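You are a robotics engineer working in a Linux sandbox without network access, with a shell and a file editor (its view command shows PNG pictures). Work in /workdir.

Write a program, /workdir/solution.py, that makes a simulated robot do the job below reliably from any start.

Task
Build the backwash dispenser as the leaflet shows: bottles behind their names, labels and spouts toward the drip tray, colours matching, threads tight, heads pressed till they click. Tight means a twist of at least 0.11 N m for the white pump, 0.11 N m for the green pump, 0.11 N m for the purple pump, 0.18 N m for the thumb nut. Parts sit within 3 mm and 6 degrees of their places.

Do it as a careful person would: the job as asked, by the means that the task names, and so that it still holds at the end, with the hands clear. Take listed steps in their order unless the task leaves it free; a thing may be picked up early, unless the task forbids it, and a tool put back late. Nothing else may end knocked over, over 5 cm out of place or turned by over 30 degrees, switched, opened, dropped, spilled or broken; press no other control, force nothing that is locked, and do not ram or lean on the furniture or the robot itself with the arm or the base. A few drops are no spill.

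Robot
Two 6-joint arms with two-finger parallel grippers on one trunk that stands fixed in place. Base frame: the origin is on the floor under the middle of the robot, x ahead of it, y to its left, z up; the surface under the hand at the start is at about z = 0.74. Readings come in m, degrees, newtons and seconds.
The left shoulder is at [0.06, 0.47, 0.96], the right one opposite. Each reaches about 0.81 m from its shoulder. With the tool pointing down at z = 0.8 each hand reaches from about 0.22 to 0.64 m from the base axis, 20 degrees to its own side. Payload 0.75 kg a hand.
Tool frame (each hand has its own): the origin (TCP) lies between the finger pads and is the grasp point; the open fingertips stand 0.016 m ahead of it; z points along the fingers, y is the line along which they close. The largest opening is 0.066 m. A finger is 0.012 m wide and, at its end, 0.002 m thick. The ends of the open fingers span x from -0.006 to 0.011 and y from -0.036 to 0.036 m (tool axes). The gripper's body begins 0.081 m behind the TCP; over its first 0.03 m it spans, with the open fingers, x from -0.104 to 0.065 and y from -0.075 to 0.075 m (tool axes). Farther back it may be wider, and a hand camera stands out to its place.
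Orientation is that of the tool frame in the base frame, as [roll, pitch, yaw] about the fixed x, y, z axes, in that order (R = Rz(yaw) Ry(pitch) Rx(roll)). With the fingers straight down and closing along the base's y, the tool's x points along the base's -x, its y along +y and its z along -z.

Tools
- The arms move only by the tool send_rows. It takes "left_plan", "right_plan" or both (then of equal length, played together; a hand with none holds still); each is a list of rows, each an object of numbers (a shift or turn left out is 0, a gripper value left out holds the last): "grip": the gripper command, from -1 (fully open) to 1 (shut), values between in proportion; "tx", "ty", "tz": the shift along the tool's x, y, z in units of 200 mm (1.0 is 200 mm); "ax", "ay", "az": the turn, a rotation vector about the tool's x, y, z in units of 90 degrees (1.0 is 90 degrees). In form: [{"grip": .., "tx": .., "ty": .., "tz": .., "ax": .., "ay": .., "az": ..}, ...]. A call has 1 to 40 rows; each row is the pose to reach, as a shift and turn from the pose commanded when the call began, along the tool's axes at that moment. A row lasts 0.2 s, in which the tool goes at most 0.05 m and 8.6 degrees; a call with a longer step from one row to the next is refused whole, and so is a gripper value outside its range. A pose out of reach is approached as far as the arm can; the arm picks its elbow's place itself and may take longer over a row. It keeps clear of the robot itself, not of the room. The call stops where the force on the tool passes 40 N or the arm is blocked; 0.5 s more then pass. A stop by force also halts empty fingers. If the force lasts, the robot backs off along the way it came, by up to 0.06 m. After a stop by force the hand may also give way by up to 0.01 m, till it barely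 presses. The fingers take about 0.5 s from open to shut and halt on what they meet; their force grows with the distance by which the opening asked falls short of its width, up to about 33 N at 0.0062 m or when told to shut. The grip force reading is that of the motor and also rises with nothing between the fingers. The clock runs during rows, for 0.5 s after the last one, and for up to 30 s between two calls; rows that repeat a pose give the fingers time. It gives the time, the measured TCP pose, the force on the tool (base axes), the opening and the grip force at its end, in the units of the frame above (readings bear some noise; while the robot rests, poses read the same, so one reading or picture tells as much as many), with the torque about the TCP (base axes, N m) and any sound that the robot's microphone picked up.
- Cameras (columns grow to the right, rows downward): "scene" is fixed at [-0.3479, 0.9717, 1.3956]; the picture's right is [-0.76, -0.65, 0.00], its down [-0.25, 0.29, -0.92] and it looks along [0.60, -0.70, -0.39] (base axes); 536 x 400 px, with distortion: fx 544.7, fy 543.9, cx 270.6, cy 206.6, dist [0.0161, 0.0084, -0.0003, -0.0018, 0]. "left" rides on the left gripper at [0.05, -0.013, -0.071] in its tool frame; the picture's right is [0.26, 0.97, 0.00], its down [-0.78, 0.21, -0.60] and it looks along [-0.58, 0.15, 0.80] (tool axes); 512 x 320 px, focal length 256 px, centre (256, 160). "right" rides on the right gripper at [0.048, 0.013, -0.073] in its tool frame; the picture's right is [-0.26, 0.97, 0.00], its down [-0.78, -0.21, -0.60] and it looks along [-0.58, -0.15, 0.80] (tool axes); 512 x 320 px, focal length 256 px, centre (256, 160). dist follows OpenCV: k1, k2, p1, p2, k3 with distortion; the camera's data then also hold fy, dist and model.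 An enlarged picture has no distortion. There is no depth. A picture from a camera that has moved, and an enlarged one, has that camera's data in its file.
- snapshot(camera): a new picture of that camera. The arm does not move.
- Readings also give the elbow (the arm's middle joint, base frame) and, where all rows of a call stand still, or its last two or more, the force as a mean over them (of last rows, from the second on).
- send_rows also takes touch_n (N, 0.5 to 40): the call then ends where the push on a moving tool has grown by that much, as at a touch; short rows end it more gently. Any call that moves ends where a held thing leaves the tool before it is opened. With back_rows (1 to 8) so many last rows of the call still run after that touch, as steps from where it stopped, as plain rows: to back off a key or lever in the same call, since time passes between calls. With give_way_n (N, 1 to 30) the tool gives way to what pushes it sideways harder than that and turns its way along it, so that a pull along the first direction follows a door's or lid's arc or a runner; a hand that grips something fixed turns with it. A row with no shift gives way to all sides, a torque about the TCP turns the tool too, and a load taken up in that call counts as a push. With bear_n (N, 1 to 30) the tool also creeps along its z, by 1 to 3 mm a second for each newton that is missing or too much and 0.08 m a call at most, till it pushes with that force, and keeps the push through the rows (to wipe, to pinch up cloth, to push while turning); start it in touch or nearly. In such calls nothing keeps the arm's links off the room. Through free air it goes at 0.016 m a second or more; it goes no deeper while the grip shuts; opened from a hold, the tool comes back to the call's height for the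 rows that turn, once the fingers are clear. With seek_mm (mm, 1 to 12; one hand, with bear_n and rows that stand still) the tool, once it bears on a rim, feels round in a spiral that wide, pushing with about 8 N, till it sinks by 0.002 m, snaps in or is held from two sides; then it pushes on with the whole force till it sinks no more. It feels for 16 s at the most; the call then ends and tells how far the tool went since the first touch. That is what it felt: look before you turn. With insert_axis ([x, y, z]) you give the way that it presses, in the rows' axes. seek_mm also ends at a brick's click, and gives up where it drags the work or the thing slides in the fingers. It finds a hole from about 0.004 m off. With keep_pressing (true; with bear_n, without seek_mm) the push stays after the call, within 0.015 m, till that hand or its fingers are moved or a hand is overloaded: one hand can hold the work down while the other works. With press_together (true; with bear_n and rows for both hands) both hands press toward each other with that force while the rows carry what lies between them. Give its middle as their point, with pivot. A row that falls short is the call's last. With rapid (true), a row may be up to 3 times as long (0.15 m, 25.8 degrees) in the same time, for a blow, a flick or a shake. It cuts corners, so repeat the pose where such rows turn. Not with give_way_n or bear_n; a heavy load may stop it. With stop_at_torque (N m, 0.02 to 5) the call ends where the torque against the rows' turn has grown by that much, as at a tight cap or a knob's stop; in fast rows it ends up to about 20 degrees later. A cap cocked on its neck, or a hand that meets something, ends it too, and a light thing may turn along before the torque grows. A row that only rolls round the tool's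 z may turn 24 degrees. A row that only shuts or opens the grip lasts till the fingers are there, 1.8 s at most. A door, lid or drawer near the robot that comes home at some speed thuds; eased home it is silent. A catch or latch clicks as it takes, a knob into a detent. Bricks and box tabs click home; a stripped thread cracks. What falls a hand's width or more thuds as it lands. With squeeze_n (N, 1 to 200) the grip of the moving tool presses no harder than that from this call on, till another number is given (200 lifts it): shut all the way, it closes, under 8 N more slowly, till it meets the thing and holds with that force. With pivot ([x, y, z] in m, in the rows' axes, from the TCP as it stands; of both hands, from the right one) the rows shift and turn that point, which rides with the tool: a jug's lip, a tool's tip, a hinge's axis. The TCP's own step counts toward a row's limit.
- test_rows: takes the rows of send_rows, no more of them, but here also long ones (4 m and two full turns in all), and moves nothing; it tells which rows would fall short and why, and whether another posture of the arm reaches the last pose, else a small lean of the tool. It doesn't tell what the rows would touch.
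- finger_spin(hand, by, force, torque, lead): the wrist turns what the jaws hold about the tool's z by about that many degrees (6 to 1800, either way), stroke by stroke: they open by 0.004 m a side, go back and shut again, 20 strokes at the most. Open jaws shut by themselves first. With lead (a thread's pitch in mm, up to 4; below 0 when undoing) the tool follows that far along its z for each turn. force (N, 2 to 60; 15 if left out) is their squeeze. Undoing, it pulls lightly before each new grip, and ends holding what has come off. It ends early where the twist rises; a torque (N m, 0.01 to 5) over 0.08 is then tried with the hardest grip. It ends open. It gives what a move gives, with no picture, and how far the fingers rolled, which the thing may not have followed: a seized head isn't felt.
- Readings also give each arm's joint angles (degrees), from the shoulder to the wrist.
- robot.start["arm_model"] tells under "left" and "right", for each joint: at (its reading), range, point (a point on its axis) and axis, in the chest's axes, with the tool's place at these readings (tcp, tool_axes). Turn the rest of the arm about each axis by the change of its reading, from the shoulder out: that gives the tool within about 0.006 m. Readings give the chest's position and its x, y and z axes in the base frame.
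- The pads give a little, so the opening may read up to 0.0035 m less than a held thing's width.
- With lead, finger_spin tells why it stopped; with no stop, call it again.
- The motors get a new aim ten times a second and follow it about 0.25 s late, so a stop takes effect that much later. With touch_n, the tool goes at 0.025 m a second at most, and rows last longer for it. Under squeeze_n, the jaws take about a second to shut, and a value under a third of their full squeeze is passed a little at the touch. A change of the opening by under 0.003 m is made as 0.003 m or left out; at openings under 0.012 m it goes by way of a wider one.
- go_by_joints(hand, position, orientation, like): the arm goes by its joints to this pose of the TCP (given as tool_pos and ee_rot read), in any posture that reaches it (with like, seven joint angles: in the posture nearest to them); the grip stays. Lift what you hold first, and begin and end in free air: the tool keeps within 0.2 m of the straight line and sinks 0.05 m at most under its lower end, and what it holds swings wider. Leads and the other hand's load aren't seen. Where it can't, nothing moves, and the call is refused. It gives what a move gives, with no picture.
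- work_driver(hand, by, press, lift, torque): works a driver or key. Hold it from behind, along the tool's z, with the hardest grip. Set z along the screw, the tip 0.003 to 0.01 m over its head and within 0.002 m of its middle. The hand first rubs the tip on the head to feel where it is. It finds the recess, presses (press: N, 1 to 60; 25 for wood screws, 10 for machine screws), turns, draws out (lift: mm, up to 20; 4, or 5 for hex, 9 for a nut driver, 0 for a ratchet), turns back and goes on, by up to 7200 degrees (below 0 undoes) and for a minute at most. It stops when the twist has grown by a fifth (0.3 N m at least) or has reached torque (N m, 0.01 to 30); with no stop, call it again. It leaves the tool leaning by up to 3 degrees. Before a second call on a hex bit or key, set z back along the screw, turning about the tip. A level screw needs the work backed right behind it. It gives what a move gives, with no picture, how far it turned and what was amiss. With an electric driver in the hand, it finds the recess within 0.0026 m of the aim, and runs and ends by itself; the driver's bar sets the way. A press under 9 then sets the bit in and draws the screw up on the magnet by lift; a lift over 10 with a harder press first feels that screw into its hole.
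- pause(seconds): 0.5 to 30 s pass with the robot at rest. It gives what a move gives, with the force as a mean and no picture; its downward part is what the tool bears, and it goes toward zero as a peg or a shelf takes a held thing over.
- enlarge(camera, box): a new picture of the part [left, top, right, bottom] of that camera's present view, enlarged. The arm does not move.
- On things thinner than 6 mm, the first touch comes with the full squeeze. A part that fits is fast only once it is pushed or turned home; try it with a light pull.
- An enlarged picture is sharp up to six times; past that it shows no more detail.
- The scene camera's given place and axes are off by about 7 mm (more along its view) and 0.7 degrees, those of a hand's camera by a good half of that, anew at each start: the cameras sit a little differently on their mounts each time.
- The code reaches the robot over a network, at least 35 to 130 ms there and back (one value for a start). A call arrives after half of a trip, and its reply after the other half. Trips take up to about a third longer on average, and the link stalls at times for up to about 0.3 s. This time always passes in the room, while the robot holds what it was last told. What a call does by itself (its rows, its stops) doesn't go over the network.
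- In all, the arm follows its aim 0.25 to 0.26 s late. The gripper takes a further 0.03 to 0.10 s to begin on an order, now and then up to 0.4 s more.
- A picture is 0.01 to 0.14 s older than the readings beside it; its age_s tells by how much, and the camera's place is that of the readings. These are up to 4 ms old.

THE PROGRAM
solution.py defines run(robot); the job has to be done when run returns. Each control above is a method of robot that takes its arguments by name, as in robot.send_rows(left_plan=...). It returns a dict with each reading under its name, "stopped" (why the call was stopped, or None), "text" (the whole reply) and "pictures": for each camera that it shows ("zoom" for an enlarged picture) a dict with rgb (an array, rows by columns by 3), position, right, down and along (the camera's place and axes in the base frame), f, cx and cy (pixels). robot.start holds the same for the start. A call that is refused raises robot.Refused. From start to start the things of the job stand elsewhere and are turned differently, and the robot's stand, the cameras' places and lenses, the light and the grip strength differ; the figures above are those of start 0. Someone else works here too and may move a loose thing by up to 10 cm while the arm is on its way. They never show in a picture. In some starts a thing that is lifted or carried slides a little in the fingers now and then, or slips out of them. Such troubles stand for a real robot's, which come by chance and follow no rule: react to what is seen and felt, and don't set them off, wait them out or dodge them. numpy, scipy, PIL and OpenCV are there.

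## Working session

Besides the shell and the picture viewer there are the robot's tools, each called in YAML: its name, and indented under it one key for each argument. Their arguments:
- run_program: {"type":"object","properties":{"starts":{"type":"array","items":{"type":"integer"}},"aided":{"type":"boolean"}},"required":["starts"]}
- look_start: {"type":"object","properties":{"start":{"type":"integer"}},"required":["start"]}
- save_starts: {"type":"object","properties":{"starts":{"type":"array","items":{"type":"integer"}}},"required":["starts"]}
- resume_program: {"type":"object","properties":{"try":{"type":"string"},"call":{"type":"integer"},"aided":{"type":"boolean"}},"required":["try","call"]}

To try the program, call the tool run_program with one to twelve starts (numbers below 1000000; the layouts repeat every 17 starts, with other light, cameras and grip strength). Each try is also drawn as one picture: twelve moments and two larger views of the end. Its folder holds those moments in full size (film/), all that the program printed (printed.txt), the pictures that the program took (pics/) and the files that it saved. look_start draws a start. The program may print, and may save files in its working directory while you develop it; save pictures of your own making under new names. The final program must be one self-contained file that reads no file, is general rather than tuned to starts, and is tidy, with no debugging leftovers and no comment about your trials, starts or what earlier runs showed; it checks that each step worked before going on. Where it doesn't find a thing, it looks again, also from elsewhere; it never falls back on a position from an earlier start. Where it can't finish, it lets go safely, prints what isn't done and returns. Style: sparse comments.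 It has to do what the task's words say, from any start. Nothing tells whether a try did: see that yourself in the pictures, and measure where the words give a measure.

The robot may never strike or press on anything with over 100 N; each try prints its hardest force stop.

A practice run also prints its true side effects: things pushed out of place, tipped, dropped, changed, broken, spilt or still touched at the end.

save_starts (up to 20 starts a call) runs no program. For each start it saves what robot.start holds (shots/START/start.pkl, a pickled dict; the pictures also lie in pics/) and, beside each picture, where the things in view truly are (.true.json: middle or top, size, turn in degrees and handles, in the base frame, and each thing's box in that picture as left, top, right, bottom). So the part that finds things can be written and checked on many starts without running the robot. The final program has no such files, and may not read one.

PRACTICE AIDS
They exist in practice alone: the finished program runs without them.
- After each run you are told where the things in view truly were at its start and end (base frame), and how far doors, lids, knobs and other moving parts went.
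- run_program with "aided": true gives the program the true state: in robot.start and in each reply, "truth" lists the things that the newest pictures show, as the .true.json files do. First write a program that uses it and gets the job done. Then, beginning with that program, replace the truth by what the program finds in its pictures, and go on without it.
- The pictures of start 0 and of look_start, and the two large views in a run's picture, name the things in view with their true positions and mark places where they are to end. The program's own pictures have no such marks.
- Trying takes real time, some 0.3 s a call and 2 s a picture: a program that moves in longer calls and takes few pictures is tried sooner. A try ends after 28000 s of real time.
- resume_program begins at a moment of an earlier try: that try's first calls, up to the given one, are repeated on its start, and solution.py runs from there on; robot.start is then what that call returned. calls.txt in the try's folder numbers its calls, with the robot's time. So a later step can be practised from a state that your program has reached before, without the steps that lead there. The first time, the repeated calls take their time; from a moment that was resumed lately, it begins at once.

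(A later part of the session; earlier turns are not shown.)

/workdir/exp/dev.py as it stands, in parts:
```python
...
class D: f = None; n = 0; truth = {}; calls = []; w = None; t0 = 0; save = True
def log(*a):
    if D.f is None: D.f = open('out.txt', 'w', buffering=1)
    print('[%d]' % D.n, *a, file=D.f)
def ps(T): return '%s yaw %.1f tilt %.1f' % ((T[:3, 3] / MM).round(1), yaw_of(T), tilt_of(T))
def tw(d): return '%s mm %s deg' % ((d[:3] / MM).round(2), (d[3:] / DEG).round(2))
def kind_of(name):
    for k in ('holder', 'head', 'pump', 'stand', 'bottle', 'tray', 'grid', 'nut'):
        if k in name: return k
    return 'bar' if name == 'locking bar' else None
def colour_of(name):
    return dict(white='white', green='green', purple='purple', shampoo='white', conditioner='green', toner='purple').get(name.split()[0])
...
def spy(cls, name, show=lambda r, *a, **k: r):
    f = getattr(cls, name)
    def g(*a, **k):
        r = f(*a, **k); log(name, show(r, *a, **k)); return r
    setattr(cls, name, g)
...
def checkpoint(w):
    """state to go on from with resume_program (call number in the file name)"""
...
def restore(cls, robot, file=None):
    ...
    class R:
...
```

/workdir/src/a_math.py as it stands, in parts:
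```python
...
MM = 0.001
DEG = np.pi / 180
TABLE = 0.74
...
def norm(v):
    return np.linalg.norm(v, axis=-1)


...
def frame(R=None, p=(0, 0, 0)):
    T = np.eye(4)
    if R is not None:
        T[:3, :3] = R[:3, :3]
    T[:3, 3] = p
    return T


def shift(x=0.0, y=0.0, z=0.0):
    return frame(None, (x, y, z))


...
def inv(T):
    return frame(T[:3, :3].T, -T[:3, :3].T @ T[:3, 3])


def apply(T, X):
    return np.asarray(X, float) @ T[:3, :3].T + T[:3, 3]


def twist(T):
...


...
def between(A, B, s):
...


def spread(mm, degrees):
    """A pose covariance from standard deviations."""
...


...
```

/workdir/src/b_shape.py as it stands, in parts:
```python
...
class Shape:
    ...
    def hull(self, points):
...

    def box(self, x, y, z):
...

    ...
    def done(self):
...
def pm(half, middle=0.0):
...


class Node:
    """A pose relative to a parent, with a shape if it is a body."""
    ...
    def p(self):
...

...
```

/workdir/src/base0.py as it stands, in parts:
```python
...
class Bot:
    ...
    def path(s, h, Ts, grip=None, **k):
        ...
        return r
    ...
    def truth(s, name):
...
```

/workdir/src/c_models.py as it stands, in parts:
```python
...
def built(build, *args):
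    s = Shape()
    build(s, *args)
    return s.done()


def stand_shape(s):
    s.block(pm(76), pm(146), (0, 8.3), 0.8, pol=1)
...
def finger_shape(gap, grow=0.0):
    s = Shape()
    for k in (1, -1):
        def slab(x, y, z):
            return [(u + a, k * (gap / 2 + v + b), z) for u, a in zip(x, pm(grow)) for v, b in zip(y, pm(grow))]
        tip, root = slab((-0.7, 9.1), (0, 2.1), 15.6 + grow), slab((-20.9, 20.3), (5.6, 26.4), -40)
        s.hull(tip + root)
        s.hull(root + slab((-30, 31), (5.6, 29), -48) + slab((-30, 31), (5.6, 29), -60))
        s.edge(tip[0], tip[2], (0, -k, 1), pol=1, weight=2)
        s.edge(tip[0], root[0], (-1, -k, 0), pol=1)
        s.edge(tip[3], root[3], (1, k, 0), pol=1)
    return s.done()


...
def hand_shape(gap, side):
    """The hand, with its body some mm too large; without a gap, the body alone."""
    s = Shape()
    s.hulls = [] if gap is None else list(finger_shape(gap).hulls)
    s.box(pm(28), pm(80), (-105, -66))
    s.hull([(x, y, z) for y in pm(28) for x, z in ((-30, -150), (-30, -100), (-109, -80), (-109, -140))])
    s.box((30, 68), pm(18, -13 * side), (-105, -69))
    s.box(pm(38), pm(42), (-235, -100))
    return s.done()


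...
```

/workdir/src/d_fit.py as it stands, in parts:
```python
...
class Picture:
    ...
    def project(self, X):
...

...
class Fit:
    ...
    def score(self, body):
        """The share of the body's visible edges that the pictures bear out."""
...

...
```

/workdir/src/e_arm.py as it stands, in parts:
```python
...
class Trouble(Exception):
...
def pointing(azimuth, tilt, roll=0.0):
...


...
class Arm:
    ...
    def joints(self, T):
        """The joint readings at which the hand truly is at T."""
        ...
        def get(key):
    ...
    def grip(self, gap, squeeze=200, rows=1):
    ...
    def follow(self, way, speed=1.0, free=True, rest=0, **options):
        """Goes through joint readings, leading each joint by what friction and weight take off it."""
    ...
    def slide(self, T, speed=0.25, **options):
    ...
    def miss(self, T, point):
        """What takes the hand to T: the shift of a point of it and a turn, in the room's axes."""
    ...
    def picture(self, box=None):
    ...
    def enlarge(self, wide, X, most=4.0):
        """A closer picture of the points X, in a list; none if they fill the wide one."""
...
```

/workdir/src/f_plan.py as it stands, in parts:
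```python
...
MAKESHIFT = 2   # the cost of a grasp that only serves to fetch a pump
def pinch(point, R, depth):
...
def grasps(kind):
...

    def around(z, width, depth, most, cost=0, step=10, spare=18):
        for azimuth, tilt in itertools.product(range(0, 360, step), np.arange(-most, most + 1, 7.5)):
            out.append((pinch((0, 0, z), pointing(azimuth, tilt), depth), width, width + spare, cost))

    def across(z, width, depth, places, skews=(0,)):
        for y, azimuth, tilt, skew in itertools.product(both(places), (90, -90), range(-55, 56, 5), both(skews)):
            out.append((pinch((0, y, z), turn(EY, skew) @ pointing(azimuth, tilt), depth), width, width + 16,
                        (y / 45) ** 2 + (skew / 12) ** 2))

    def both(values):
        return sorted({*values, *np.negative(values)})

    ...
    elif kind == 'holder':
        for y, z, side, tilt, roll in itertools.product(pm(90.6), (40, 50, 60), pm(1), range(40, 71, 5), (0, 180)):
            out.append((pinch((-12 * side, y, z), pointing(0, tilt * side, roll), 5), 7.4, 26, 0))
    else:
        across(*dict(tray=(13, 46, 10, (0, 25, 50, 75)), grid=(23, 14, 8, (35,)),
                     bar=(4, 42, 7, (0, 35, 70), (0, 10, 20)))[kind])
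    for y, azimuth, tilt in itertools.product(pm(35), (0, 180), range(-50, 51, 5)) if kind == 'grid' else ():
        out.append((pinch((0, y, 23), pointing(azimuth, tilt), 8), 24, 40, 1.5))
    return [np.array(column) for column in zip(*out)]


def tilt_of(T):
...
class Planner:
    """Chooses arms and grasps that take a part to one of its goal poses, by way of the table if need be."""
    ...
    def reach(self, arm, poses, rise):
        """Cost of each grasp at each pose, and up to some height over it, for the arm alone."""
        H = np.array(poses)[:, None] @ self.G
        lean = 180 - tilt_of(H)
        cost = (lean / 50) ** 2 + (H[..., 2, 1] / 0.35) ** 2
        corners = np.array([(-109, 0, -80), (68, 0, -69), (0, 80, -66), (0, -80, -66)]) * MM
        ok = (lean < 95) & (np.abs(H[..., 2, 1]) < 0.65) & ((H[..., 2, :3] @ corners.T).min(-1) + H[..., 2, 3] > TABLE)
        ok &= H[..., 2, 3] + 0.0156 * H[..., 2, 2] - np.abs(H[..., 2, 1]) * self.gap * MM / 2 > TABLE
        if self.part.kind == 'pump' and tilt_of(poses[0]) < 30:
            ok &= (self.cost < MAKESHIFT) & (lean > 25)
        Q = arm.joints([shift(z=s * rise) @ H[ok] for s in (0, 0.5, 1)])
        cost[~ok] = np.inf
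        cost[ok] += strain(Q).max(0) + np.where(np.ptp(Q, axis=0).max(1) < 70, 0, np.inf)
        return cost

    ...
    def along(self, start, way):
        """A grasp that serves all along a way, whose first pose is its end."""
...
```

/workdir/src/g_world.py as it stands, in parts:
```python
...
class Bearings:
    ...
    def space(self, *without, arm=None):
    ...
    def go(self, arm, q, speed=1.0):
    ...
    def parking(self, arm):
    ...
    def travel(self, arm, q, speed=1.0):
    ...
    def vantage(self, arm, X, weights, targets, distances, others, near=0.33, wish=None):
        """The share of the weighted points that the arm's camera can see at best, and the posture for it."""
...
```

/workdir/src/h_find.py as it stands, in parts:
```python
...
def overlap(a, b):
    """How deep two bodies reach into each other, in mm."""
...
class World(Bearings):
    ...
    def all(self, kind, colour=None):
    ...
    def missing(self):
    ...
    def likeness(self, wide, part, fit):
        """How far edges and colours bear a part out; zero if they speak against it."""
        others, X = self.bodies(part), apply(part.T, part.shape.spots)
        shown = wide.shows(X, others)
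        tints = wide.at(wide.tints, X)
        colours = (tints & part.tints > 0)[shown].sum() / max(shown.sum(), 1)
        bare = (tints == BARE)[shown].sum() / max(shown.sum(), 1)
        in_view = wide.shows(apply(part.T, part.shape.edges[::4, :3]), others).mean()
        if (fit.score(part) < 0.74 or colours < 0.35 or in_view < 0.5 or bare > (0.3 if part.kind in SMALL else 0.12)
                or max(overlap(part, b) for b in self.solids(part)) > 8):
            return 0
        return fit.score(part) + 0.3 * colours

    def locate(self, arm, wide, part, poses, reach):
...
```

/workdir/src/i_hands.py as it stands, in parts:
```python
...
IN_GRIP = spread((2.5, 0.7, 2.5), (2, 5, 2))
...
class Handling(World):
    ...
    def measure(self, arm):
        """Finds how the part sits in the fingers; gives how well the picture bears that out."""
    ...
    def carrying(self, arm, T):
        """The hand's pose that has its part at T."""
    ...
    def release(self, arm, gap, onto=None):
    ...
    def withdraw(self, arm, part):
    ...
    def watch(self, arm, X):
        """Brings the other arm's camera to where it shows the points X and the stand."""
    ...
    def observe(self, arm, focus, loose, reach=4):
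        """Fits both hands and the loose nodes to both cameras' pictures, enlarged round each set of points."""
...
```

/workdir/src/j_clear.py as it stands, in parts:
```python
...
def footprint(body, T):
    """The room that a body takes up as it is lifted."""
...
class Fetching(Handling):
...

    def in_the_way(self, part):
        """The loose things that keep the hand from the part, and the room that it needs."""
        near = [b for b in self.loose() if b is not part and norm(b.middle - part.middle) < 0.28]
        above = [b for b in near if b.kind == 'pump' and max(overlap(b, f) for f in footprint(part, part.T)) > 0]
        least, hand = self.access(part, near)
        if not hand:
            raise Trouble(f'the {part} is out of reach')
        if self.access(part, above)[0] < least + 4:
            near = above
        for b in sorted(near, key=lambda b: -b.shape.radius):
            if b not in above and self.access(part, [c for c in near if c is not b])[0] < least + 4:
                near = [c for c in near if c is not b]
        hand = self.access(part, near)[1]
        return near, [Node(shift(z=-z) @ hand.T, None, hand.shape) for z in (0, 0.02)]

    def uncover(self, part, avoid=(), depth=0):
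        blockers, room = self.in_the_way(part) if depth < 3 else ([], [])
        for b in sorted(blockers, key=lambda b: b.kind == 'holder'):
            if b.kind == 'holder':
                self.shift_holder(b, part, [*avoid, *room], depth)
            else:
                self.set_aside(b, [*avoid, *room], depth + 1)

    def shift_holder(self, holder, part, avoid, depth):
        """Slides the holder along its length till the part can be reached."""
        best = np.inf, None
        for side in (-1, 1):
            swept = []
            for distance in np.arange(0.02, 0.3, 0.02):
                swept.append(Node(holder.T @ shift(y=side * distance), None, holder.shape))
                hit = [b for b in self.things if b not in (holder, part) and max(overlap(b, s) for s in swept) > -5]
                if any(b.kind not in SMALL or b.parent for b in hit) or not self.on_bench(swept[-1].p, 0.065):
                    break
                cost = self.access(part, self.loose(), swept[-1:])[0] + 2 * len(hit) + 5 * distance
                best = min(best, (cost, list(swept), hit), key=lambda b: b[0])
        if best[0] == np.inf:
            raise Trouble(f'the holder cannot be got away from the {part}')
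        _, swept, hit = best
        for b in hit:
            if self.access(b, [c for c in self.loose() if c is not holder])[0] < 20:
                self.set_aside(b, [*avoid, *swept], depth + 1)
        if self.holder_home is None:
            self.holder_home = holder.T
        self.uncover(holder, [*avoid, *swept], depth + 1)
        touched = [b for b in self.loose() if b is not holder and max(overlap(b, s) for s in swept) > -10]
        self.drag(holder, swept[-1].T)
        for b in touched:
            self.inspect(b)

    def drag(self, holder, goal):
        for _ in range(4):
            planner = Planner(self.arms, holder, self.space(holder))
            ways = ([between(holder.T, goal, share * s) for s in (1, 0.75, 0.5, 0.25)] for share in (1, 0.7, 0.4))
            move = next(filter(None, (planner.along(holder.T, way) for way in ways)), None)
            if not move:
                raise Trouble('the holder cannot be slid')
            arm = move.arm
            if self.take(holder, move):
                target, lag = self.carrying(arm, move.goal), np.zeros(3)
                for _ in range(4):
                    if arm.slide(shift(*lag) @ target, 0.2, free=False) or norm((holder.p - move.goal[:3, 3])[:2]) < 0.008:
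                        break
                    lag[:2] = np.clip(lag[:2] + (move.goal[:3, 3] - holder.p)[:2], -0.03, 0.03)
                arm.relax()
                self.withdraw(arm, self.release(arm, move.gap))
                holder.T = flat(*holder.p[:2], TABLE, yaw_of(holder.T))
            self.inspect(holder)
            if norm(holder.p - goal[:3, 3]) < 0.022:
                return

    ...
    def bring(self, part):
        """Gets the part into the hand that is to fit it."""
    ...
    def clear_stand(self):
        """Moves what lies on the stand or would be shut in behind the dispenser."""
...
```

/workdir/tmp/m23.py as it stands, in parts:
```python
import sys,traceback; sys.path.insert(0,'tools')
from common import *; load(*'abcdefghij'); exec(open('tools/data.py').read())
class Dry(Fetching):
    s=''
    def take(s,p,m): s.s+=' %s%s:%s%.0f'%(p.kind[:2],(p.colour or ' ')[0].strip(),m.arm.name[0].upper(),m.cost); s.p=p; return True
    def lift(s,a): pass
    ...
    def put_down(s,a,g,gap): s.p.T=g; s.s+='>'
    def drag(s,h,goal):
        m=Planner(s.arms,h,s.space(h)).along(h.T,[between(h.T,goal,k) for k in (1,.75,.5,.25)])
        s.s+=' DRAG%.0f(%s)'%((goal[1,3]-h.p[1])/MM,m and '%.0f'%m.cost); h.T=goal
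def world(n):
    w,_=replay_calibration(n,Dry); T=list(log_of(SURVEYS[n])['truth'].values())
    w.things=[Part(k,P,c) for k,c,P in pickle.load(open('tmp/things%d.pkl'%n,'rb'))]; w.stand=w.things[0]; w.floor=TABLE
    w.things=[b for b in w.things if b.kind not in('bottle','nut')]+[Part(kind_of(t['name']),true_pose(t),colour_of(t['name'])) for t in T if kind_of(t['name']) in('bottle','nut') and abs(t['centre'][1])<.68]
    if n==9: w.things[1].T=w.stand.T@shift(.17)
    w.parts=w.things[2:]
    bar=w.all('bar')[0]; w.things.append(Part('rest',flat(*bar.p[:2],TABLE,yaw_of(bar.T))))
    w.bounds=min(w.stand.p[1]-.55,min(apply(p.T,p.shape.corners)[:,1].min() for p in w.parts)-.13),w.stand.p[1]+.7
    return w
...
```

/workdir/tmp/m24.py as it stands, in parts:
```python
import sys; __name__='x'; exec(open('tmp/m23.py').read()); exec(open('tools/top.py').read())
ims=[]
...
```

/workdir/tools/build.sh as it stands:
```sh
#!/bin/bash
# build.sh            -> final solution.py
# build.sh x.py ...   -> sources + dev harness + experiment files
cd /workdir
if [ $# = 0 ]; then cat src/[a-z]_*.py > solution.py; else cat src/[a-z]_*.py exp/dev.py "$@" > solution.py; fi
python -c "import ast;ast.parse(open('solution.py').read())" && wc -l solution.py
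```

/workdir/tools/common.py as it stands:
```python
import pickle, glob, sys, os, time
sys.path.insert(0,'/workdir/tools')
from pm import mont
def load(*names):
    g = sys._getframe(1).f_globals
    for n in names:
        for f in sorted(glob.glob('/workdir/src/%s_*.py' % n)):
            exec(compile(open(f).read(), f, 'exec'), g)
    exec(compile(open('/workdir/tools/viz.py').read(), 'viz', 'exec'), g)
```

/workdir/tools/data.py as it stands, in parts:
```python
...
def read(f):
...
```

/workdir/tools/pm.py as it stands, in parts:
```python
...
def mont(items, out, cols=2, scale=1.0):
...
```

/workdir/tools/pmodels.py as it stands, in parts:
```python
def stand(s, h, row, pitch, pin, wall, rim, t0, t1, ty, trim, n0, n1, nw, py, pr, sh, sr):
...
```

View /workdir/tmp/a.png

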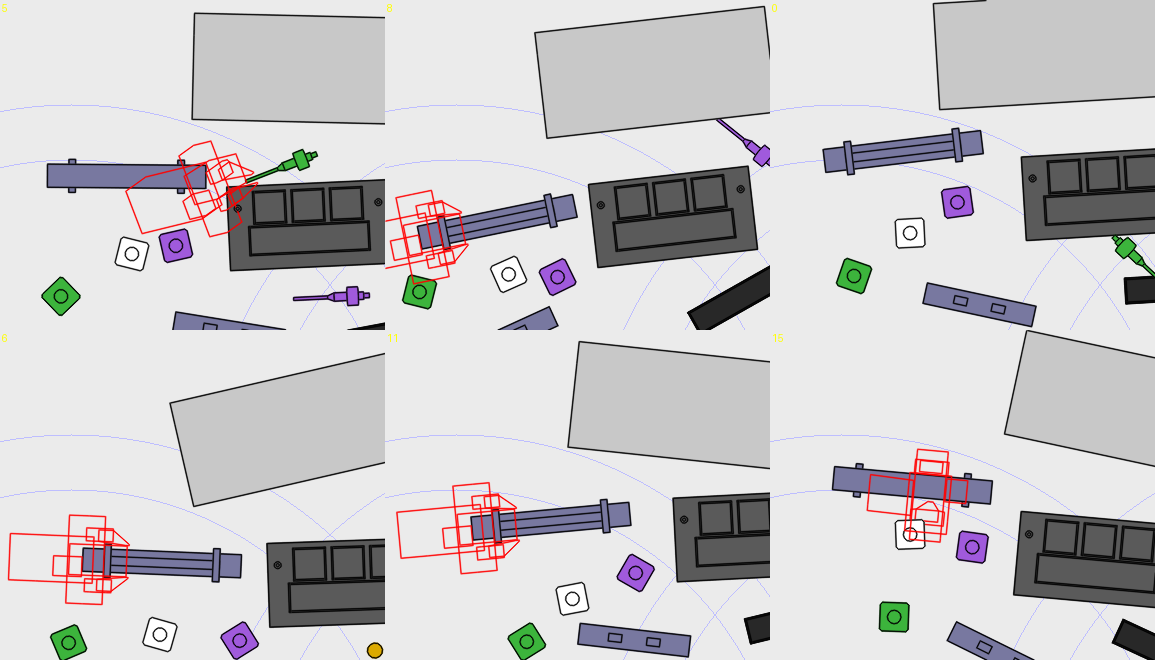

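```bash
cd /workdir && cat > exp/e9.py <<'E'
@guarded
def run(robot):
    w = restore(Handling, robot); L, R = w.arms
    w.go(L, w.parking(L)); w.go(R, R.joints(shift(.42, -.15, .93) @ pointing(0, 0)))
    X = apply(R.hand.T, hand_shape(30, -1).corners)
    w.travel(L, w.vantage(L, X, 1, [apply(R.hand.T, (0, 0, -.07)) + (0, 0, z) for z in (0, -.1, -.2)], (.36, .42), [], .4, lambda Q, C: np.exp(-((C[:, 2, 3] - 1.0) / .04) ** 2 - ((C[:, 0, 3] - .42) / .2) ** 2))[1])
    for roll, gap in ((0, 30), (90, 30), (90, 66), (150, 20)):
        R.follow([R.joints(shift(.42, -.15, .93) @ pointing(0, 0, roll))]); R.grip(gap)
        L.enlarge(L.picture(), apply(R.hand.T, [(x, y, z) for x in pm(.09) for y in pm(.06) for z in (-.13, 0)]))
        pickle.dump((R.hand.T, R.gap), open('h%05d.pkl' % D.n, 'wb'))
E
tools/build.sh exp/e9.py
```

```text
2092 solution.py
```

run_program:
  starts: [34]
  aided: true

```text
start 34: the program ran to its end; ended at 31 s after 22 calls; force stops 0; side effects: none; picture: runs/016_start34/film.png
truly, at the start (base frame, m): shampoo refill bottle middle [0.527, 0.346, 0.802], turned -87.0 degrees; conditioner refill bottle middle [0.449, 0.448, 0.802], turned 71.0 degrees; toner refill bottle middle [0.583, 0.26, 0.802], turned -82.0 degrees; locking bar middle [0.669, 0.354, 0.758], turned -84.0 degrees; drip tray middle [0.426, -0.145, 0.749], turned -87.0 degrees; drip grid middle [0.395, 0.218, 0.755], turned -103.0 degrees; white pump middle [0.452, -0.434, 0.755], turned 64.0 degrees; white pump head middle [0.572, -0.353, 0.749], turned -44.0 degrees; green pump middle [0.472, -0.069, 0.759], turned 120.0 degrees; green pump head middle [0.665, -0.503, 0.749], turned -13.0 degrees; purple pump middle [0.394, -0.481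, 0.755], turned 49.0 degrees; purple pump head middle [0.556, -0.277, 0.749], turned -96.0 degrees; thumb nut middle [0.386, -0.377, 0.748], turned -159.0 degrees; thumb nut middle [0.442, -0.318, 0.748], turned -112.0 degrees; pump holder middle [0.664, -0.303, 0.796], turned -87.0 degrees; large hot roller middle [0.447, 0.927, 0.758], turned -87.0 degrees
truly, at the end (base frame, m): shampoo refill bottle middle [0.527, 0.346, 0.802], turned -87.0 degrees; conditioner refill bottle middle [0.449, 0.448, 0.802], turned 71.0 degrees; toner refill bottle middle [0.583, 0.26, 0.802], turned -82.0 degrees; locking bar middle [0.669, 0.354, 0.758], turned -84.0 degrees; drip tray middle [0.426, -0.145, 0.749], turned -87.0 degrees; drip grid middle [0.395, 0.218, 0.755], turned -103.0 degrees; white pump middle [0.452, -0.434, 0.755], turned 64.0 degrees; white pump head middle [0.572, -0.353, 0.749], turned -44.0 degrees; green pump middle [0.472, -0.069, 0.759], turned 120.0 degrees; green pump head middle [0.665, -0.503, 0.749], turned -13.0 degrees; purple pump middle [0.394, -0.481, 0.755], turned 49.0 degrees; purple pump head middle [0.556, -0.277, 0.749], turned -96.0 degrees; thumb nut middle [0.386, -0.377, 0.748], turned -159.0 degrees; thumb nut middle [0.442, -0.318, 0.748], turned -112.0 degrees; dispenser stand middle [0.593, -0.007, 0.804], turned -87.0 degrees; pump holder middle [0.664, -0.303, 0.796], turned -87.0 degrees
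```

```bash
cd /workdir && python - <<'E'
import sys; sys.path.insert(0,'tools')
from common import *; load(*'abcdefgh'); exec(open('tools/data.py').read())
ims=[]
for f in sorted(glob.glob('runs/016*/h*.pkl')):
    H,gap=pickle.load(open(f,'rb')); p=read(f.replace('/h','/p').replace('.pkl','z.pkl')); pic=Picture(p,Node(p['H']@p['mount']))
    im=cv2.resize((255*(pic.rgb/255.)**.55).astype(np.uint8),None,fx=1.2,fy=1.2)
    for h in hand_shape(int(gap),-1).hulls: cv2.polylines(im,[cv2.convexHull((pic.project(apply(H,h))*1.2).astype(np.int32))],True,(255,0,0),1)
    ims.append((f,im))
mont(ims,'tmp/a.png',2)
E
```

```text
(no output)
```

View /workdir/tmp/a.png

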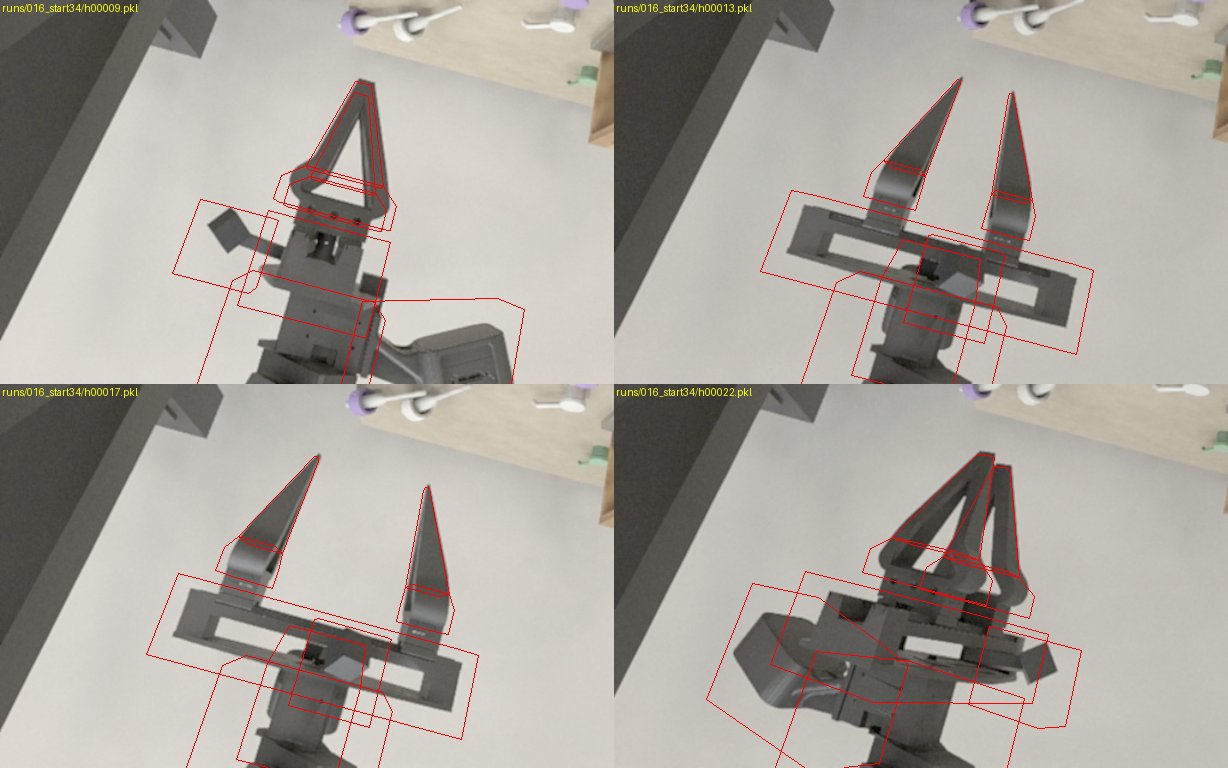

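```bash
cd /workdir && python - <<'E'
s=open('src/c_models.py').read()
a,b=s.index("    s.box(pm(28), pm(80)"),s.index("    return s.done()\n\n\nSHAPES")
s=s[:a]+'''    s.box(pm(23), pm(77), (-103, -73))
    s.hull([(x, y, z) for y in pm(24) for x, z in ((-30, -150), (-30, -103), (-97, -84), (-107, -100), (-107, -140))])
    s.hull([(x, y, z) for y in pm(14, -14 * side) for x, z in ((20, -78), (51, -67), (67, -79), (57, -94), (20, -94))])
    s.box(pm(35), pm(36), (-235, -100))
'''+s[b:]
s=s.replace("slab((-30, 31), (5.6, 29), -48) + slab((-30, 31), (5.6, 29), -60))","slab((-28, 28), (5.6, 28), -50) + slab((-22, 22), (5.6, 26), -73))")
s=s.replace("with its body some mm too large","with its body a little too large")
open('src/c_models.py','w').write(s)
s=open('src/f_plan.py').read()
s=s.replace("[(-109, 0, -80), (68, 0, -69), (0, 80, -66), (0, -80, -66)]","[(-97, 0, -84), (67, 0, -79), (0, 77, -73), (0, -77, -73)]")
a,b=s.index("    def both("),s.index("    return [np.array(column) for column in zip(*out)]")
s=s[:a]+'''    def endwise(y, z, width, depth, cost):
        for place, azimuth, tilt in itertools.product(pm(y), (0, 180), range(-50, 51, 5)):
            out.append((pinch((0, place, z), pointing(azimuth, tilt), depth), width, width + 16, cost))

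    def both(values):
        return sorted({*values, *np.negative(values)})

    if kind == 'pump':
        around(11, 33.4, 8, 142.5, spare=14)
        for z, width in ((-13, 15), (-50, 5.4), (-70, 5.4), (-88, 5.4)):
            around(z, width, 12, 142.5, MAKESHIFT + abs(z) / 40, spare=14)
        for azimuth, side in itertools.product(range(0, 360, 5), (90, -90)):
            out.append((pinch((0, 0, 9.7), pointing(azimuth, 90, side), 24.5), 19.4, 32, MAKESHIFT))
    elif kind == 'holder':
        for y, z, side, tilt, roll in itertools.product(pm(90.6), (40, 50, 60), pm(1), range(40, 81, 5), (0, 180)):
            out.append((pinch((-12 * side, y, z), pointing(0, tilt * side, roll), 5), 7.4, 26, 0))
    elif kind == 'tray':
        across(13, 46, 10, (0, 25, 50, 75))
        endwise(103.7, 12, 2.5, 11, 4)
    elif kind == 'grid':
        across(23, 14, 8, (35,))
        endwise(35, 23, 24, 8, 1.5)
    elif kind == 'bar':
        across(4, 42, 7, (0, 35, 70), (0, 7, 14, 21))
        across(5.5, 42, 13, (0, 35), cost=3)
    else:
        around(*dict(bottle=(112, 24.6, 4, 75), nut=(12, 27, 9, 60), head=(13, 25.6, 8, 60))[kind])
'''+s[b:]
s=s.replace("places, skews=(0,)):","places, skews=(0,), cost=0):").replace("(y / 45) ** 2 + (skew / 12) ** 2))","(y / 45) ** 2 + (skew / 12) ** 2 + cost))")
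s=s.replace("most, cost=0, step=10, spare=18):","most, cost=0, spare=18):").replace("range(0, 360, step), np.arange(-most","range(0, 360, 10), np.arange(-most")
open('src/f_plan.py','w').write(s)

s=open('src/h_find.py').read()
s=s.replace('''        return fit.score(part) + 0.3 * colours
''','''        if part.kind == 'bar':
            rests = [b for b in self.things if b.kind == 'rest']
            on_rest = all((np.abs(apply(inv(b.T), part.p)[:2]) < (0.03, 0.1)).all() for b in rests)
            if on_rest != (part.p[2] > TABLE + 7 * MM):
                return 0
        return fit.score(part) + 0.3 * colours
''')
open('src/h_find.py','w').write(s)

s=open('src/j_clear.py').read()
s=s.replace('''    def in_the_way(self, part):''','''    def in_the_way(self, part, spare):''')
s=s.replace("if b is not part and norm(b.middle - part.middle) < 0.28]","if b not in (part, spare) and norm(b.middle - part.middle) < 0.28]")
s=s.replace("above = [b for b in near if b.kind == 'pump' and max(overlap(b, f) for f in footprint(part, part.T)) > 0]",
"above = [b for b in near if b.kind == 'pump' and part.kind != 'holder'\n                 and max(overlap(b, f) for f in footprint(part, part.T)) > 0]")
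s=s.replace("def uncover(self, part, avoid=(), depth=0):\n        blockers, room = self.in_the_way(part)","def uncover(self, part, avoid=(), depth=0, spare=None):\n        blockers, room = self.in_the_way(part, spare)")
s=s.replace("self.uncover(holder, [*avoid, *swept], depth + 1)","self.uncover(holder, [*avoid, *swept], depth + 1, part)")
s=s.replace('''            planner = Planner(self.arms, holder, self.space(holder))
''','''            planner = Planner(self.arms, holder, self.space(holder))
''')
open('src/j_clear.py','w').write(s)
s=open('tmp/m23.py').read()
s=s.replace("bar=w.all('bar')[0];","bar=w.all('bar')[0]; bar.rel[2,3]=TABLE+.014;")
a,b=s.index("    def drag("),s.index("def world")
s=s[:a]+'''    def drag(s,h,goal):
        s.s+=' DRAG%.0f'%((goal[1,3]-h.p[1])/MM)
        for _ in range(3):
            pl=Planner(s.arms,h,s.space(h)); m=next(filter(None,(pl.along(h.T,[between(h.T,goal,k*j) for k in (1,.75,.5,.25)]) for j in (1,.7,.4))),None)
            s.s+='(%s)'%(m and '%.0f'%m.cost)
            if not m or norm(m.goal[:3,3]-goal[:3,3])<.001: break
            h.T=m.goal
        h.T=goal
'''+s[b:]
s=s.replace("def take(s,p,m): s.s+=","def take(s,p,m): s.s+=(m.cost>4.5 or p.kind in('bar','pump'))*(").replace("m.cost); s.p=p","m.cost)); s.p=p")
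open('tmp/m23.py','w').write(s)
E
(OMP_NUM_THREADS=1 timeout 570 python tmp/m23.py 0 1 2 3 4 5 6 7 8 & OMP_NUM_THREADS=1 timeout 570 python tmp/m23.py 9 10 11 12 13 14 15 16; wait) 2>&1 | sort -n
```

```text
                          ~~~~~~~~~~~~~~~~~~~~~~~~~~~~~~~~~~~~~~~^^~~~~~~~~~~~~~~~~~~~~~~~~~~~~~~~~~~~~~~~~~~~~~~~~~~~~~~~~~~~~~~~~~~~~~~~~~~~~~~~~~~~~~~
                          ~~~~~~~~~~~~~~~~~~~~~~~~~~~~~~~~~~~~~~~^^~~~~~~~~~~~~~~~~~~~~~~~~~~~~~~~~~~~~~~~~~~~~~~~~~~~~~~~~~~~~~~~~~~~~~~~~~~~~~~~~~~~~~~
                ~~~~~~~~~^^^^^^^^^^^^
                ~~~~~~~~~^^^^^^^^^^^^
         ~~~~~~~^^^
         ~~~~~~~^^^
    def take(s,p,m): s.s+=(m.cost>4.5 or p.kind in('bar','pump'))*(' %s%s:%s%.0f'%(p.kind[:2],(p.colour or ' ')[0].strip(),m.arm.name[0].upper(),m.cost)); s.p=p; return True
    def take(s,p,m): s.s+=(m.cost>4.5 or p.kind in('bar','pump'))*(' %s%s:%s%.0f'%(p.kind[:2],(p.colour or ' ')[0].strip(),m.arm.name[0].upper(),m.cost)); s.p=p; return True
    if move and self.take(part, move):
    if move and self.take(part, move):
    move = self.fetch(part)
    move = self.fetch(part)
    move = self.fetch(part, avoid, depth)
    self.set_aside(b, [*avoid, *room], depth + 1)
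    self.uncover(part, avoid or (), depth)
    try: w.bring(p)
    try: w.bring(p)
    ~~~~~~~~~~~~^^^^^^^^^^^^^^^^^^^^^^^^^^
    ~~~~~~~~~~~~~~^^^^^^^^^^^^^^^^^^^^^^^^^^^^^^^
  File "/workdir/src/j_clear.py", line 152, in fetch
  File "/workdir/src/j_clear.py", line 154, in fetch
  File "/workdir/src/j_clear.py", line 154, in fetch
  File "/workdir/src/j_clear.py", line 161, in set_aside
  File "/workdir/src/j_clear.py", line 167, in bring
  File "/workdir/src/j_clear.py", line 167, in bring
  File "/workdir/src/j_clear.py", line 94, in uncover
  File "/workdir/tmp/m23.py", line 34, in <module>
  File "/workdir/tmp/m23.py", line 34, in <module>
  File "/workdir/tmp/m23.py", line 5, in take
  File "/workdir/tmp/m23.py", line 5, in take
Traceback (most recent call last):
Traceback (most recent call last):
TypeError: can't multiply sequence by non-int of type 'numpy.bool'
TypeError: can't multiply sequence by non-int of type 'numpy.bool'
```

```bash
cd /workdir && sed -i 's/s.s+=(m.cost>4.5/s.s+=int(m.cost>4.5/' tmp/m23.py; (OMP_NUM_THREADS=1 timeout 570 python tmp/m23.py 0 1 2 3 4 5 6 7 8 >tmp/o1 2>&1 & OMP_NUM_THREADS=1 timeout 570 python tmp/m23.py 9 10 11 12 13 14 15 16 > tmp/o2 2>&1; wait); cat tmp/o1 tmp/o2
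```

```text
0  pug:R5> tr:R6> bog:L5> bog:R5> ba:L21> pup:R2 puw:R2> puw:L2 pug:R4 heg:R6> heg:R5> 44s
1  pug:L4> ba:L5> nu:R5 DRAG-219(7) pup:R10> pup:L2 puw:R2> puw:L1 pug:L2>>> 37s
2  tr:R5>> ba:L13> DRAG-180(2) pup:R3> pup:R2 pug:R3 puw:R2> puw:L2>>> 43s
3  ba:L10> puw:R2> puw:L2 pug:R2 pup:R3> pup:R2> 27s
4  gr:L5> [the bar cannot be picked up]> pug:R3 puw:R3 DRAG-137(1) pup:R3> 19s
5  ba:L4> puw:R2> puw:L2 pup:R2 [the green pump is out of reach] heg:R5> 15s
6  ba:L3> pup:R2 DRAG-120(1) pug:R4 puw:R5> puw:L2 14s
7  gr:L5> ba:L6 puw:R3> puw:L2 DRAG-200(5) pup:R2 pug:L2>> 23s
8  puw:R5> ba:L2> pug:R2> pug:L2 puw:L1 DRAG-139(2) pup:R9> pup:L2>>> 32s
9  ba:L5> pug:R4 puw:R3> puw:L1 DRAG-140(1) pup:R3>>> 29s
10  puw:R3>> ba:L3> DRAG-237(6)(9)(18) pup:R3 pug:R4 puw:L1>> 19s
11 > bow:L5>> [the bar cannot be picked up] pup:R2>> pup:R2 DRAG-200(8) puw:R8> puw:R2 pug:R2>> 69s
12 > ba:L5> DRAG60(1) pup:R12> pup:L2 pug:R2> pug:L2 puw:R2> puw:L2>>> 44s
13  pug:R4> ba:L2> DRAG59(1) puw:R2> DRAG-196(7) nu:R8 pup:R2 puw:L2 pug:R5>>> 31s
14  tr:R5> ba:L6> pup:R3> DRAG-218(7) pup:R2 puw:R2> puw:L2 pug:R5>>> 44s
15  pup:R2>> ba:L13> DRAG-140(3) pup:R2 pug:R7 puw:R3> puw:L2>> 41s
16 > ba:L4 pup:R3> DRAG-120(3) pug:R5> pug:L2 puw:R2> puw:L2> 29s
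```

```bash
cd /workdir && cat > src/k_job.py <<'E'


# ---------------------------------------------------------------- the job

# How far over its seat a part enters (mm), and how nearly level and square it has to be (degrees about x, y, z).
ENTRY = dict(tray=(3.7, (0.6, 2, 0.25)), grid=(15.5, (1, 2, 0.35)), bottle=(8.6, (1, 1, 0.7)), bar=(27.5, (0.6, 2, 0.2)))


class Job(Fetching):
    def off(self, part, goal):
        """How far the part is from a pose, in that pose's axes, in mm and degrees."""
        return twist(inv(goal) @ part.T) / np.repeat([MM, DEG], 3)

    def sight(self, arm, part, goal, reach=3):
        X = np.r_[apply(part.T, part.shape.corners), apply(goal, part.shape.corners * (1.3, 1.1, 0.1))]
        return self.observe(arm, [X], {arm.pinch: IN_GRIP} if arm.held else {part: spread(2, 2)}, reach)

    def hover(self, arm, part, goal):
        self.go(arm, arm.joints(self.carrying(arm, shift(z=RISE[part.kind]) @ goal)), 0.7)
        self.measure(arm)
        self.watch(arm, np.vstack([apply(T, part.shape.corners * (1.2, 1.1, 1)) for T in (part.T, shift(z=0.02) @ goal)]))
        self.sight(arm, part, goal, 7)

    def seat(self, arm, part, goal):
        entry, degrees = ENTRY[part.kind]

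        def over(height):
            return self.carrying(arm, shift(z=height * MM) @ goal)
        for _ in range(5):
            arm.slide(over(entry + 7), 0.12)
            for _ in range(3):
                self.sight(arm, part, goal)
                if (np.abs(self.off(part, goal)) < (0.7, 0.7, np.inf, *np.multiply(degrees, 1.3))).all():
                    break
                arm.settle(over(entry + 4), (0.5, 0.5, 2.5), degrees, (inv(arm.hand.T) @ part.T)[:3, 3])
            arm.slide(over(-3), 0.06, free=False)
            self.sight(arm, part, goal)
            if apply(inv(goal) @ part.T, part.shape.corners * (1, 1, 0))[:, 2].max() < 2.2 * MM:
                return True
            arm.slide(over(entry + 14), 0.12)
        return False

    def install(self, part):
        move = self.bring(part)
        arm = move.arm
        self.hover(arm, part, move.goal)
        if not self.seat(arm, part, move.goal):
            raise Trouble(f'the {part} does not go in')
        self.release(arm, move.gap, self.stand)
        self.withdraw(arm, part)
        self.sight(arm, part, move.goal)
E
cat > exp/spies.py <<'E'
spy(Handling, 'track', lambda r, w, arm, part, *a: (bool(r), part, '%.2f %.0f' % w.note[:2], tw(w.note[2]), tw(w.note[3])))
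spy(Handling, 'measure', lambda r, w, arm: ('%.2f %.0f' % (r, w.note[0]), tw(w.note[1]), 'sd', tw(w.note[2]), 'gap %.1f' % arm.gap, arm.force))
spy(Handling, 'watch', lambda r, w, arm, X: ('%.2f' % w.note[0], tw(w.note[1])))
spy(Handling, 'take', lambda r, w, p, m: (r, p, 'gap %.1f of %.1f' % (m.arm.gap, m.width), tw(twist(inv(p.T @ m.grasp) @ m.arm.hand.T))))
spy(Fetching, 'plan', lambda m, w, p, *a: m and '==== %s %s cost %.1f %s grasp %s lean %.0f/%.0f q %s %s' % (p, m.arm, m.cost, 'relay' if m.then else 'direct', ps(m.grasp), 180 - tilt_of(p.T @ m.grasp), 180 - tilt_of(m.goal @ m.grasp), m.arm.joints(p.T @ m.grasp).round(), m.arm.joints(m.goal @ m.grasp).round()))
spy(World, 'discover', lambda r, w, arm, wide: (arm, wide.n, w.missing()))
spy(World, 'recheck', lambda r, w, part, *a: (r, part, part in w.rough, ps(part.T)))
spy(Fetching, 'drag', lambda r, w, h, goal: (ps(h.T), ps(goal)))
def true_off(part):
    """truth of the part in the true stand's axes"""
    T = [t for t in D.truth.values() if kind_of(t['name']) == part.kind and part.colour in (None, colour_of(t['name'])) and t['n'] > D.n - 5]
    if not T or 'dispenser stand' not in D.truth: return ''
    t = min(T, key=lambda t: norm(t['centre'] - part.middle)); S = D.truth['dispenser stand']
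    P = frame(D.w.stand.T, (*S['centre'][:2], TABLE)) @ inv(D.w.stand.T) @ part.T
    return 'err %s tilt %s' % (((apply(P, part.shape.middle) - t['centre']) / MM).round(1), t['tilt'])
spy(Job, 'sight', lambda f, w, arm, part, goal, *a: '%s sc %.2f/%.0f stand %.2f F %s %s' % (w.off(part, goal), f.score(part), f.seen.get(part, 0), f.score(w.stand), arm.force, true_off(part)))
_settle = Arm.settle
def settle(self, T, mm=1, degrees=1, point=(0, 0, 0), **k):
    n = D.n; a = self.miss(T, point); r = _settle(self, T, mm, degrees, point, **k)
    if D.n > n: log('  settle', r, D.n - n, tw(a), '->', tw(self.miss(T, point)))
    return r
Arm.settle = settle
E
cat > exp/e10.py <<'E'
@guarded
def run(robot):
    w = restore(Job, robot)
    bar, = w.all('bar'); bar.rel[2, 3] = TABLE + .014; w.rough.add(bar)
    w.clear_stand()
    for kind in ('tray', 'grid', 'bottle', 'bar'):
        for p in w.all(kind):
            w.install(p); checkpoint(w)
E
tools/build.sh exp/spies.py exp/e10.py
```

```text
2177 solution.py
```

run_program:
  starts: [35,37]
  aided: true

```text
start 35: the program ran to its end; ended at 274 s after 305 calls; force stops 0; side effects: bw grid is still touched; picture: runs/017_start35/film.png
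truly, at the start (base frame, m): shampoo refill bottle middle [0.517, 0.447, 0.802], turned -103.0 degrees; conditioner refill bottle middle [0.425, 0.418, 0.802], turned -135.0 degrees; toner refill bottle middle [0.468, 0.329, 0.802], turned -51.0 degrees; locking bar middle [0.606, 0.432, 0.758], turned -86.0 degrees; drip tray middle [0.444, -0.038, 0.749], turned -86.0 degrees; drip grid middle [0.394, 0.212, 0.755], turned -84.0 degrees; white pump middle [0.421, -0.257, 0.752], turned -41.0 degrees; white pump head middle [0.587, -0.234, 0.749], turned -75.0 degrees; green pump middle [0.442, 0.061, 0.761], turned -6.0 degrees; green pump head middle [0.568, -0.397, 0.749], turned 81.0 degrees; purple pump middle [0.742, -0.227, 0.759], turned -81.0 degrees; purple pump head middle [0.596, -0.179, 0.749], turned -99.0 degrees; thumb nut middle [0.469, -0.178, 0.748], turned 158.0 degrees; thumb nut middle [0.47, -0.368, 0.748], turned -144.0 degrees; dispenser stand middle [0.588, 0.102, 0.804], turned -88.0 degrees
truly, at the end (base frame, m): shampoo refill bottle middle [0.517, 0.447, 0.802], turned -103.0 degrees; conditioner refill bottle middle [0.425, 0.418, 0.802], turned -135.0 degrees; toner refill bottle middle [0.468, 0.329, 0.802], turned -51.0 degrees; locking bar middle [0.606, 0.432, 0.758], turned -86.0 degrees; drip tray middle [0.563, 0.101, 0.761], turned -88.0 degrees; drip grid middle [0.564, 0.104, 0.791], turned -87.0 degrees; white pump middle [0.421, -0.258, 0.752], turned -41.0 degrees; white pump head middle [0.587, -0.234, 0.749], turned -75.0 degrees; green pump middle [0.35, 0.517, 0.751], turned -155.0 degrees; green pump head middle [0.568, -0.397, 0.749], turned 81.0 degrees; purple pump middle [0.742, -0.227, 0.759], turned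 -81.0 degrees; purple pump head middle [0.596, -0.179, 0.749], turned -99.0 degrees; thumb nut middle [0.469, -0.178, 0.748], turned 158.0 degrees; thumb nut middle [0.47, -0.368, 0.748], turned -144.0 degrees; dispenser stand middle [0.588, 0.102, 0.804], turned -88.0 degrees; pump holder middle [0.702, -0.184, 0.796], turned -86.0 degrees
Traceback (most recent call last):
  File "solution.py", line 2114, in run
    try: main(robot)
         ~~~~^^^^^^^
  File "solution.py", line 2177, in run
    w.install(p); checkpoint(w)
    ~~~~~~~~~^^^
  File "solution.py", line 2054, in install
    raise Trouble(f'the {part} does not go in')
<run_path>.Trouble: the grid does not go in

start 37: the program ran to its end; ended at 171 s after 184 calls; force stops 0; side effects: bw grid is still touched; picture: runs/017_start37/film.png
truly, at the start (base frame, m): shampoo refill bottle middle [0.472, 0.313, 0.802], turned -81.0 degrees; conditioner refill bottle middle [0.392, 0.344, 0.802], turned 121.0 degrees; toner refill bottle middle [0.409, 0.141, 0.802], turned -81.0 degrees; locking bar middle [0.576, 0.284, 0.758], turned -97.0 degrees; drip tray middle [0.391, -0.148, 0.749], turned -92.0 degrees; drip grid middle [0.285, -0.088, 0.755], turned 85.0 degrees; white pump middle [0.601, -0.5, 0.752], turned 1.0 degrees; white pump head middle [0.342, -0.294, 0.749], turned -98.0 degrees; green pump middle [0.339, -0.456, 0.752], turned -64.0 degrees; green pump head middle [0.465, -0.398, 0.749], turned -89.0 degrees; purple pump middle [0.276, -0.436, 0.755], turned 69.0 degrees; purple pump head middle [0.459, -0.288, 0.749], turned 60.0 degrees; thumb nut middle [0.269, -0.384, 0.748], turned -100.0 degrees; thumb nut middle [0.528, -0.492, 0.748], turned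 112.0 degrees; pump holder middle [0.57, -0.333, 0.796], turned -93.0 degrees; dispenser stand middle [0.529, -0.031, 0.804], turned -93.0 degrees
truly, at the end (base frame, m): shampoo refill bottle middle [0.472, 0.313, 0.802], turned -81.0 degrees; conditioner refill bottle middle [0.392, 0.344, 0.802], turned 121.0 degrees; toner refill bottle middle [0.409, 0.141, 0.802], turned -81.0 degrees; locking bar middle [0.576, 0.284, 0.758], turned -97.0 degrees; drip tray middle [0.505, -0.029, 0.761], turned 87.0 degrees; drip grid middle [0.503, -0.027, 0.785], turned -92.0 degrees; white pump middle [0.601, -0.5, 0.752], turned 1.0 degrees; white pump head middle [0.342, -0.294, 0.749], turned -98.0 degrees; green pump middle [0.339, -0.456, 0.752], turned -64.0 degrees; green pump head middle [0.465, -0.398, 0.749], turned -89.0 degrees; purple pump middle [0.276, -0.436, 0.755], turned 69.0 degrees; purple pump head middle [0.459, -0.288, 0.749], turned 60.0 degrees; thumb nut middle [0.528, -0.492, 0.748], turned 112.0 degrees; dispenser stand middle [0.529, -0.031, 0.804], turned -93.0 degrees; bar rest middle [0.576, 0.284, 0.747], turned -97.0 degrees; leaflet middle [0.765, -0.101, 0.873], turned -83.0 degrees
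Traceback (most recent call last):
  File "solution.py", line 2114, in run
    try: main(robot)
         ~~~~^^^^^^^
  File "solution.py", line 2177, in run
    w.install(p); checkpoint(w)
    ~~~~~~~~~^^^
  File "solution.py", line 2054, in install
    raise Trouble(f'the {part} does not go in')
<run_path>.Trouble: the grid does not go in
```

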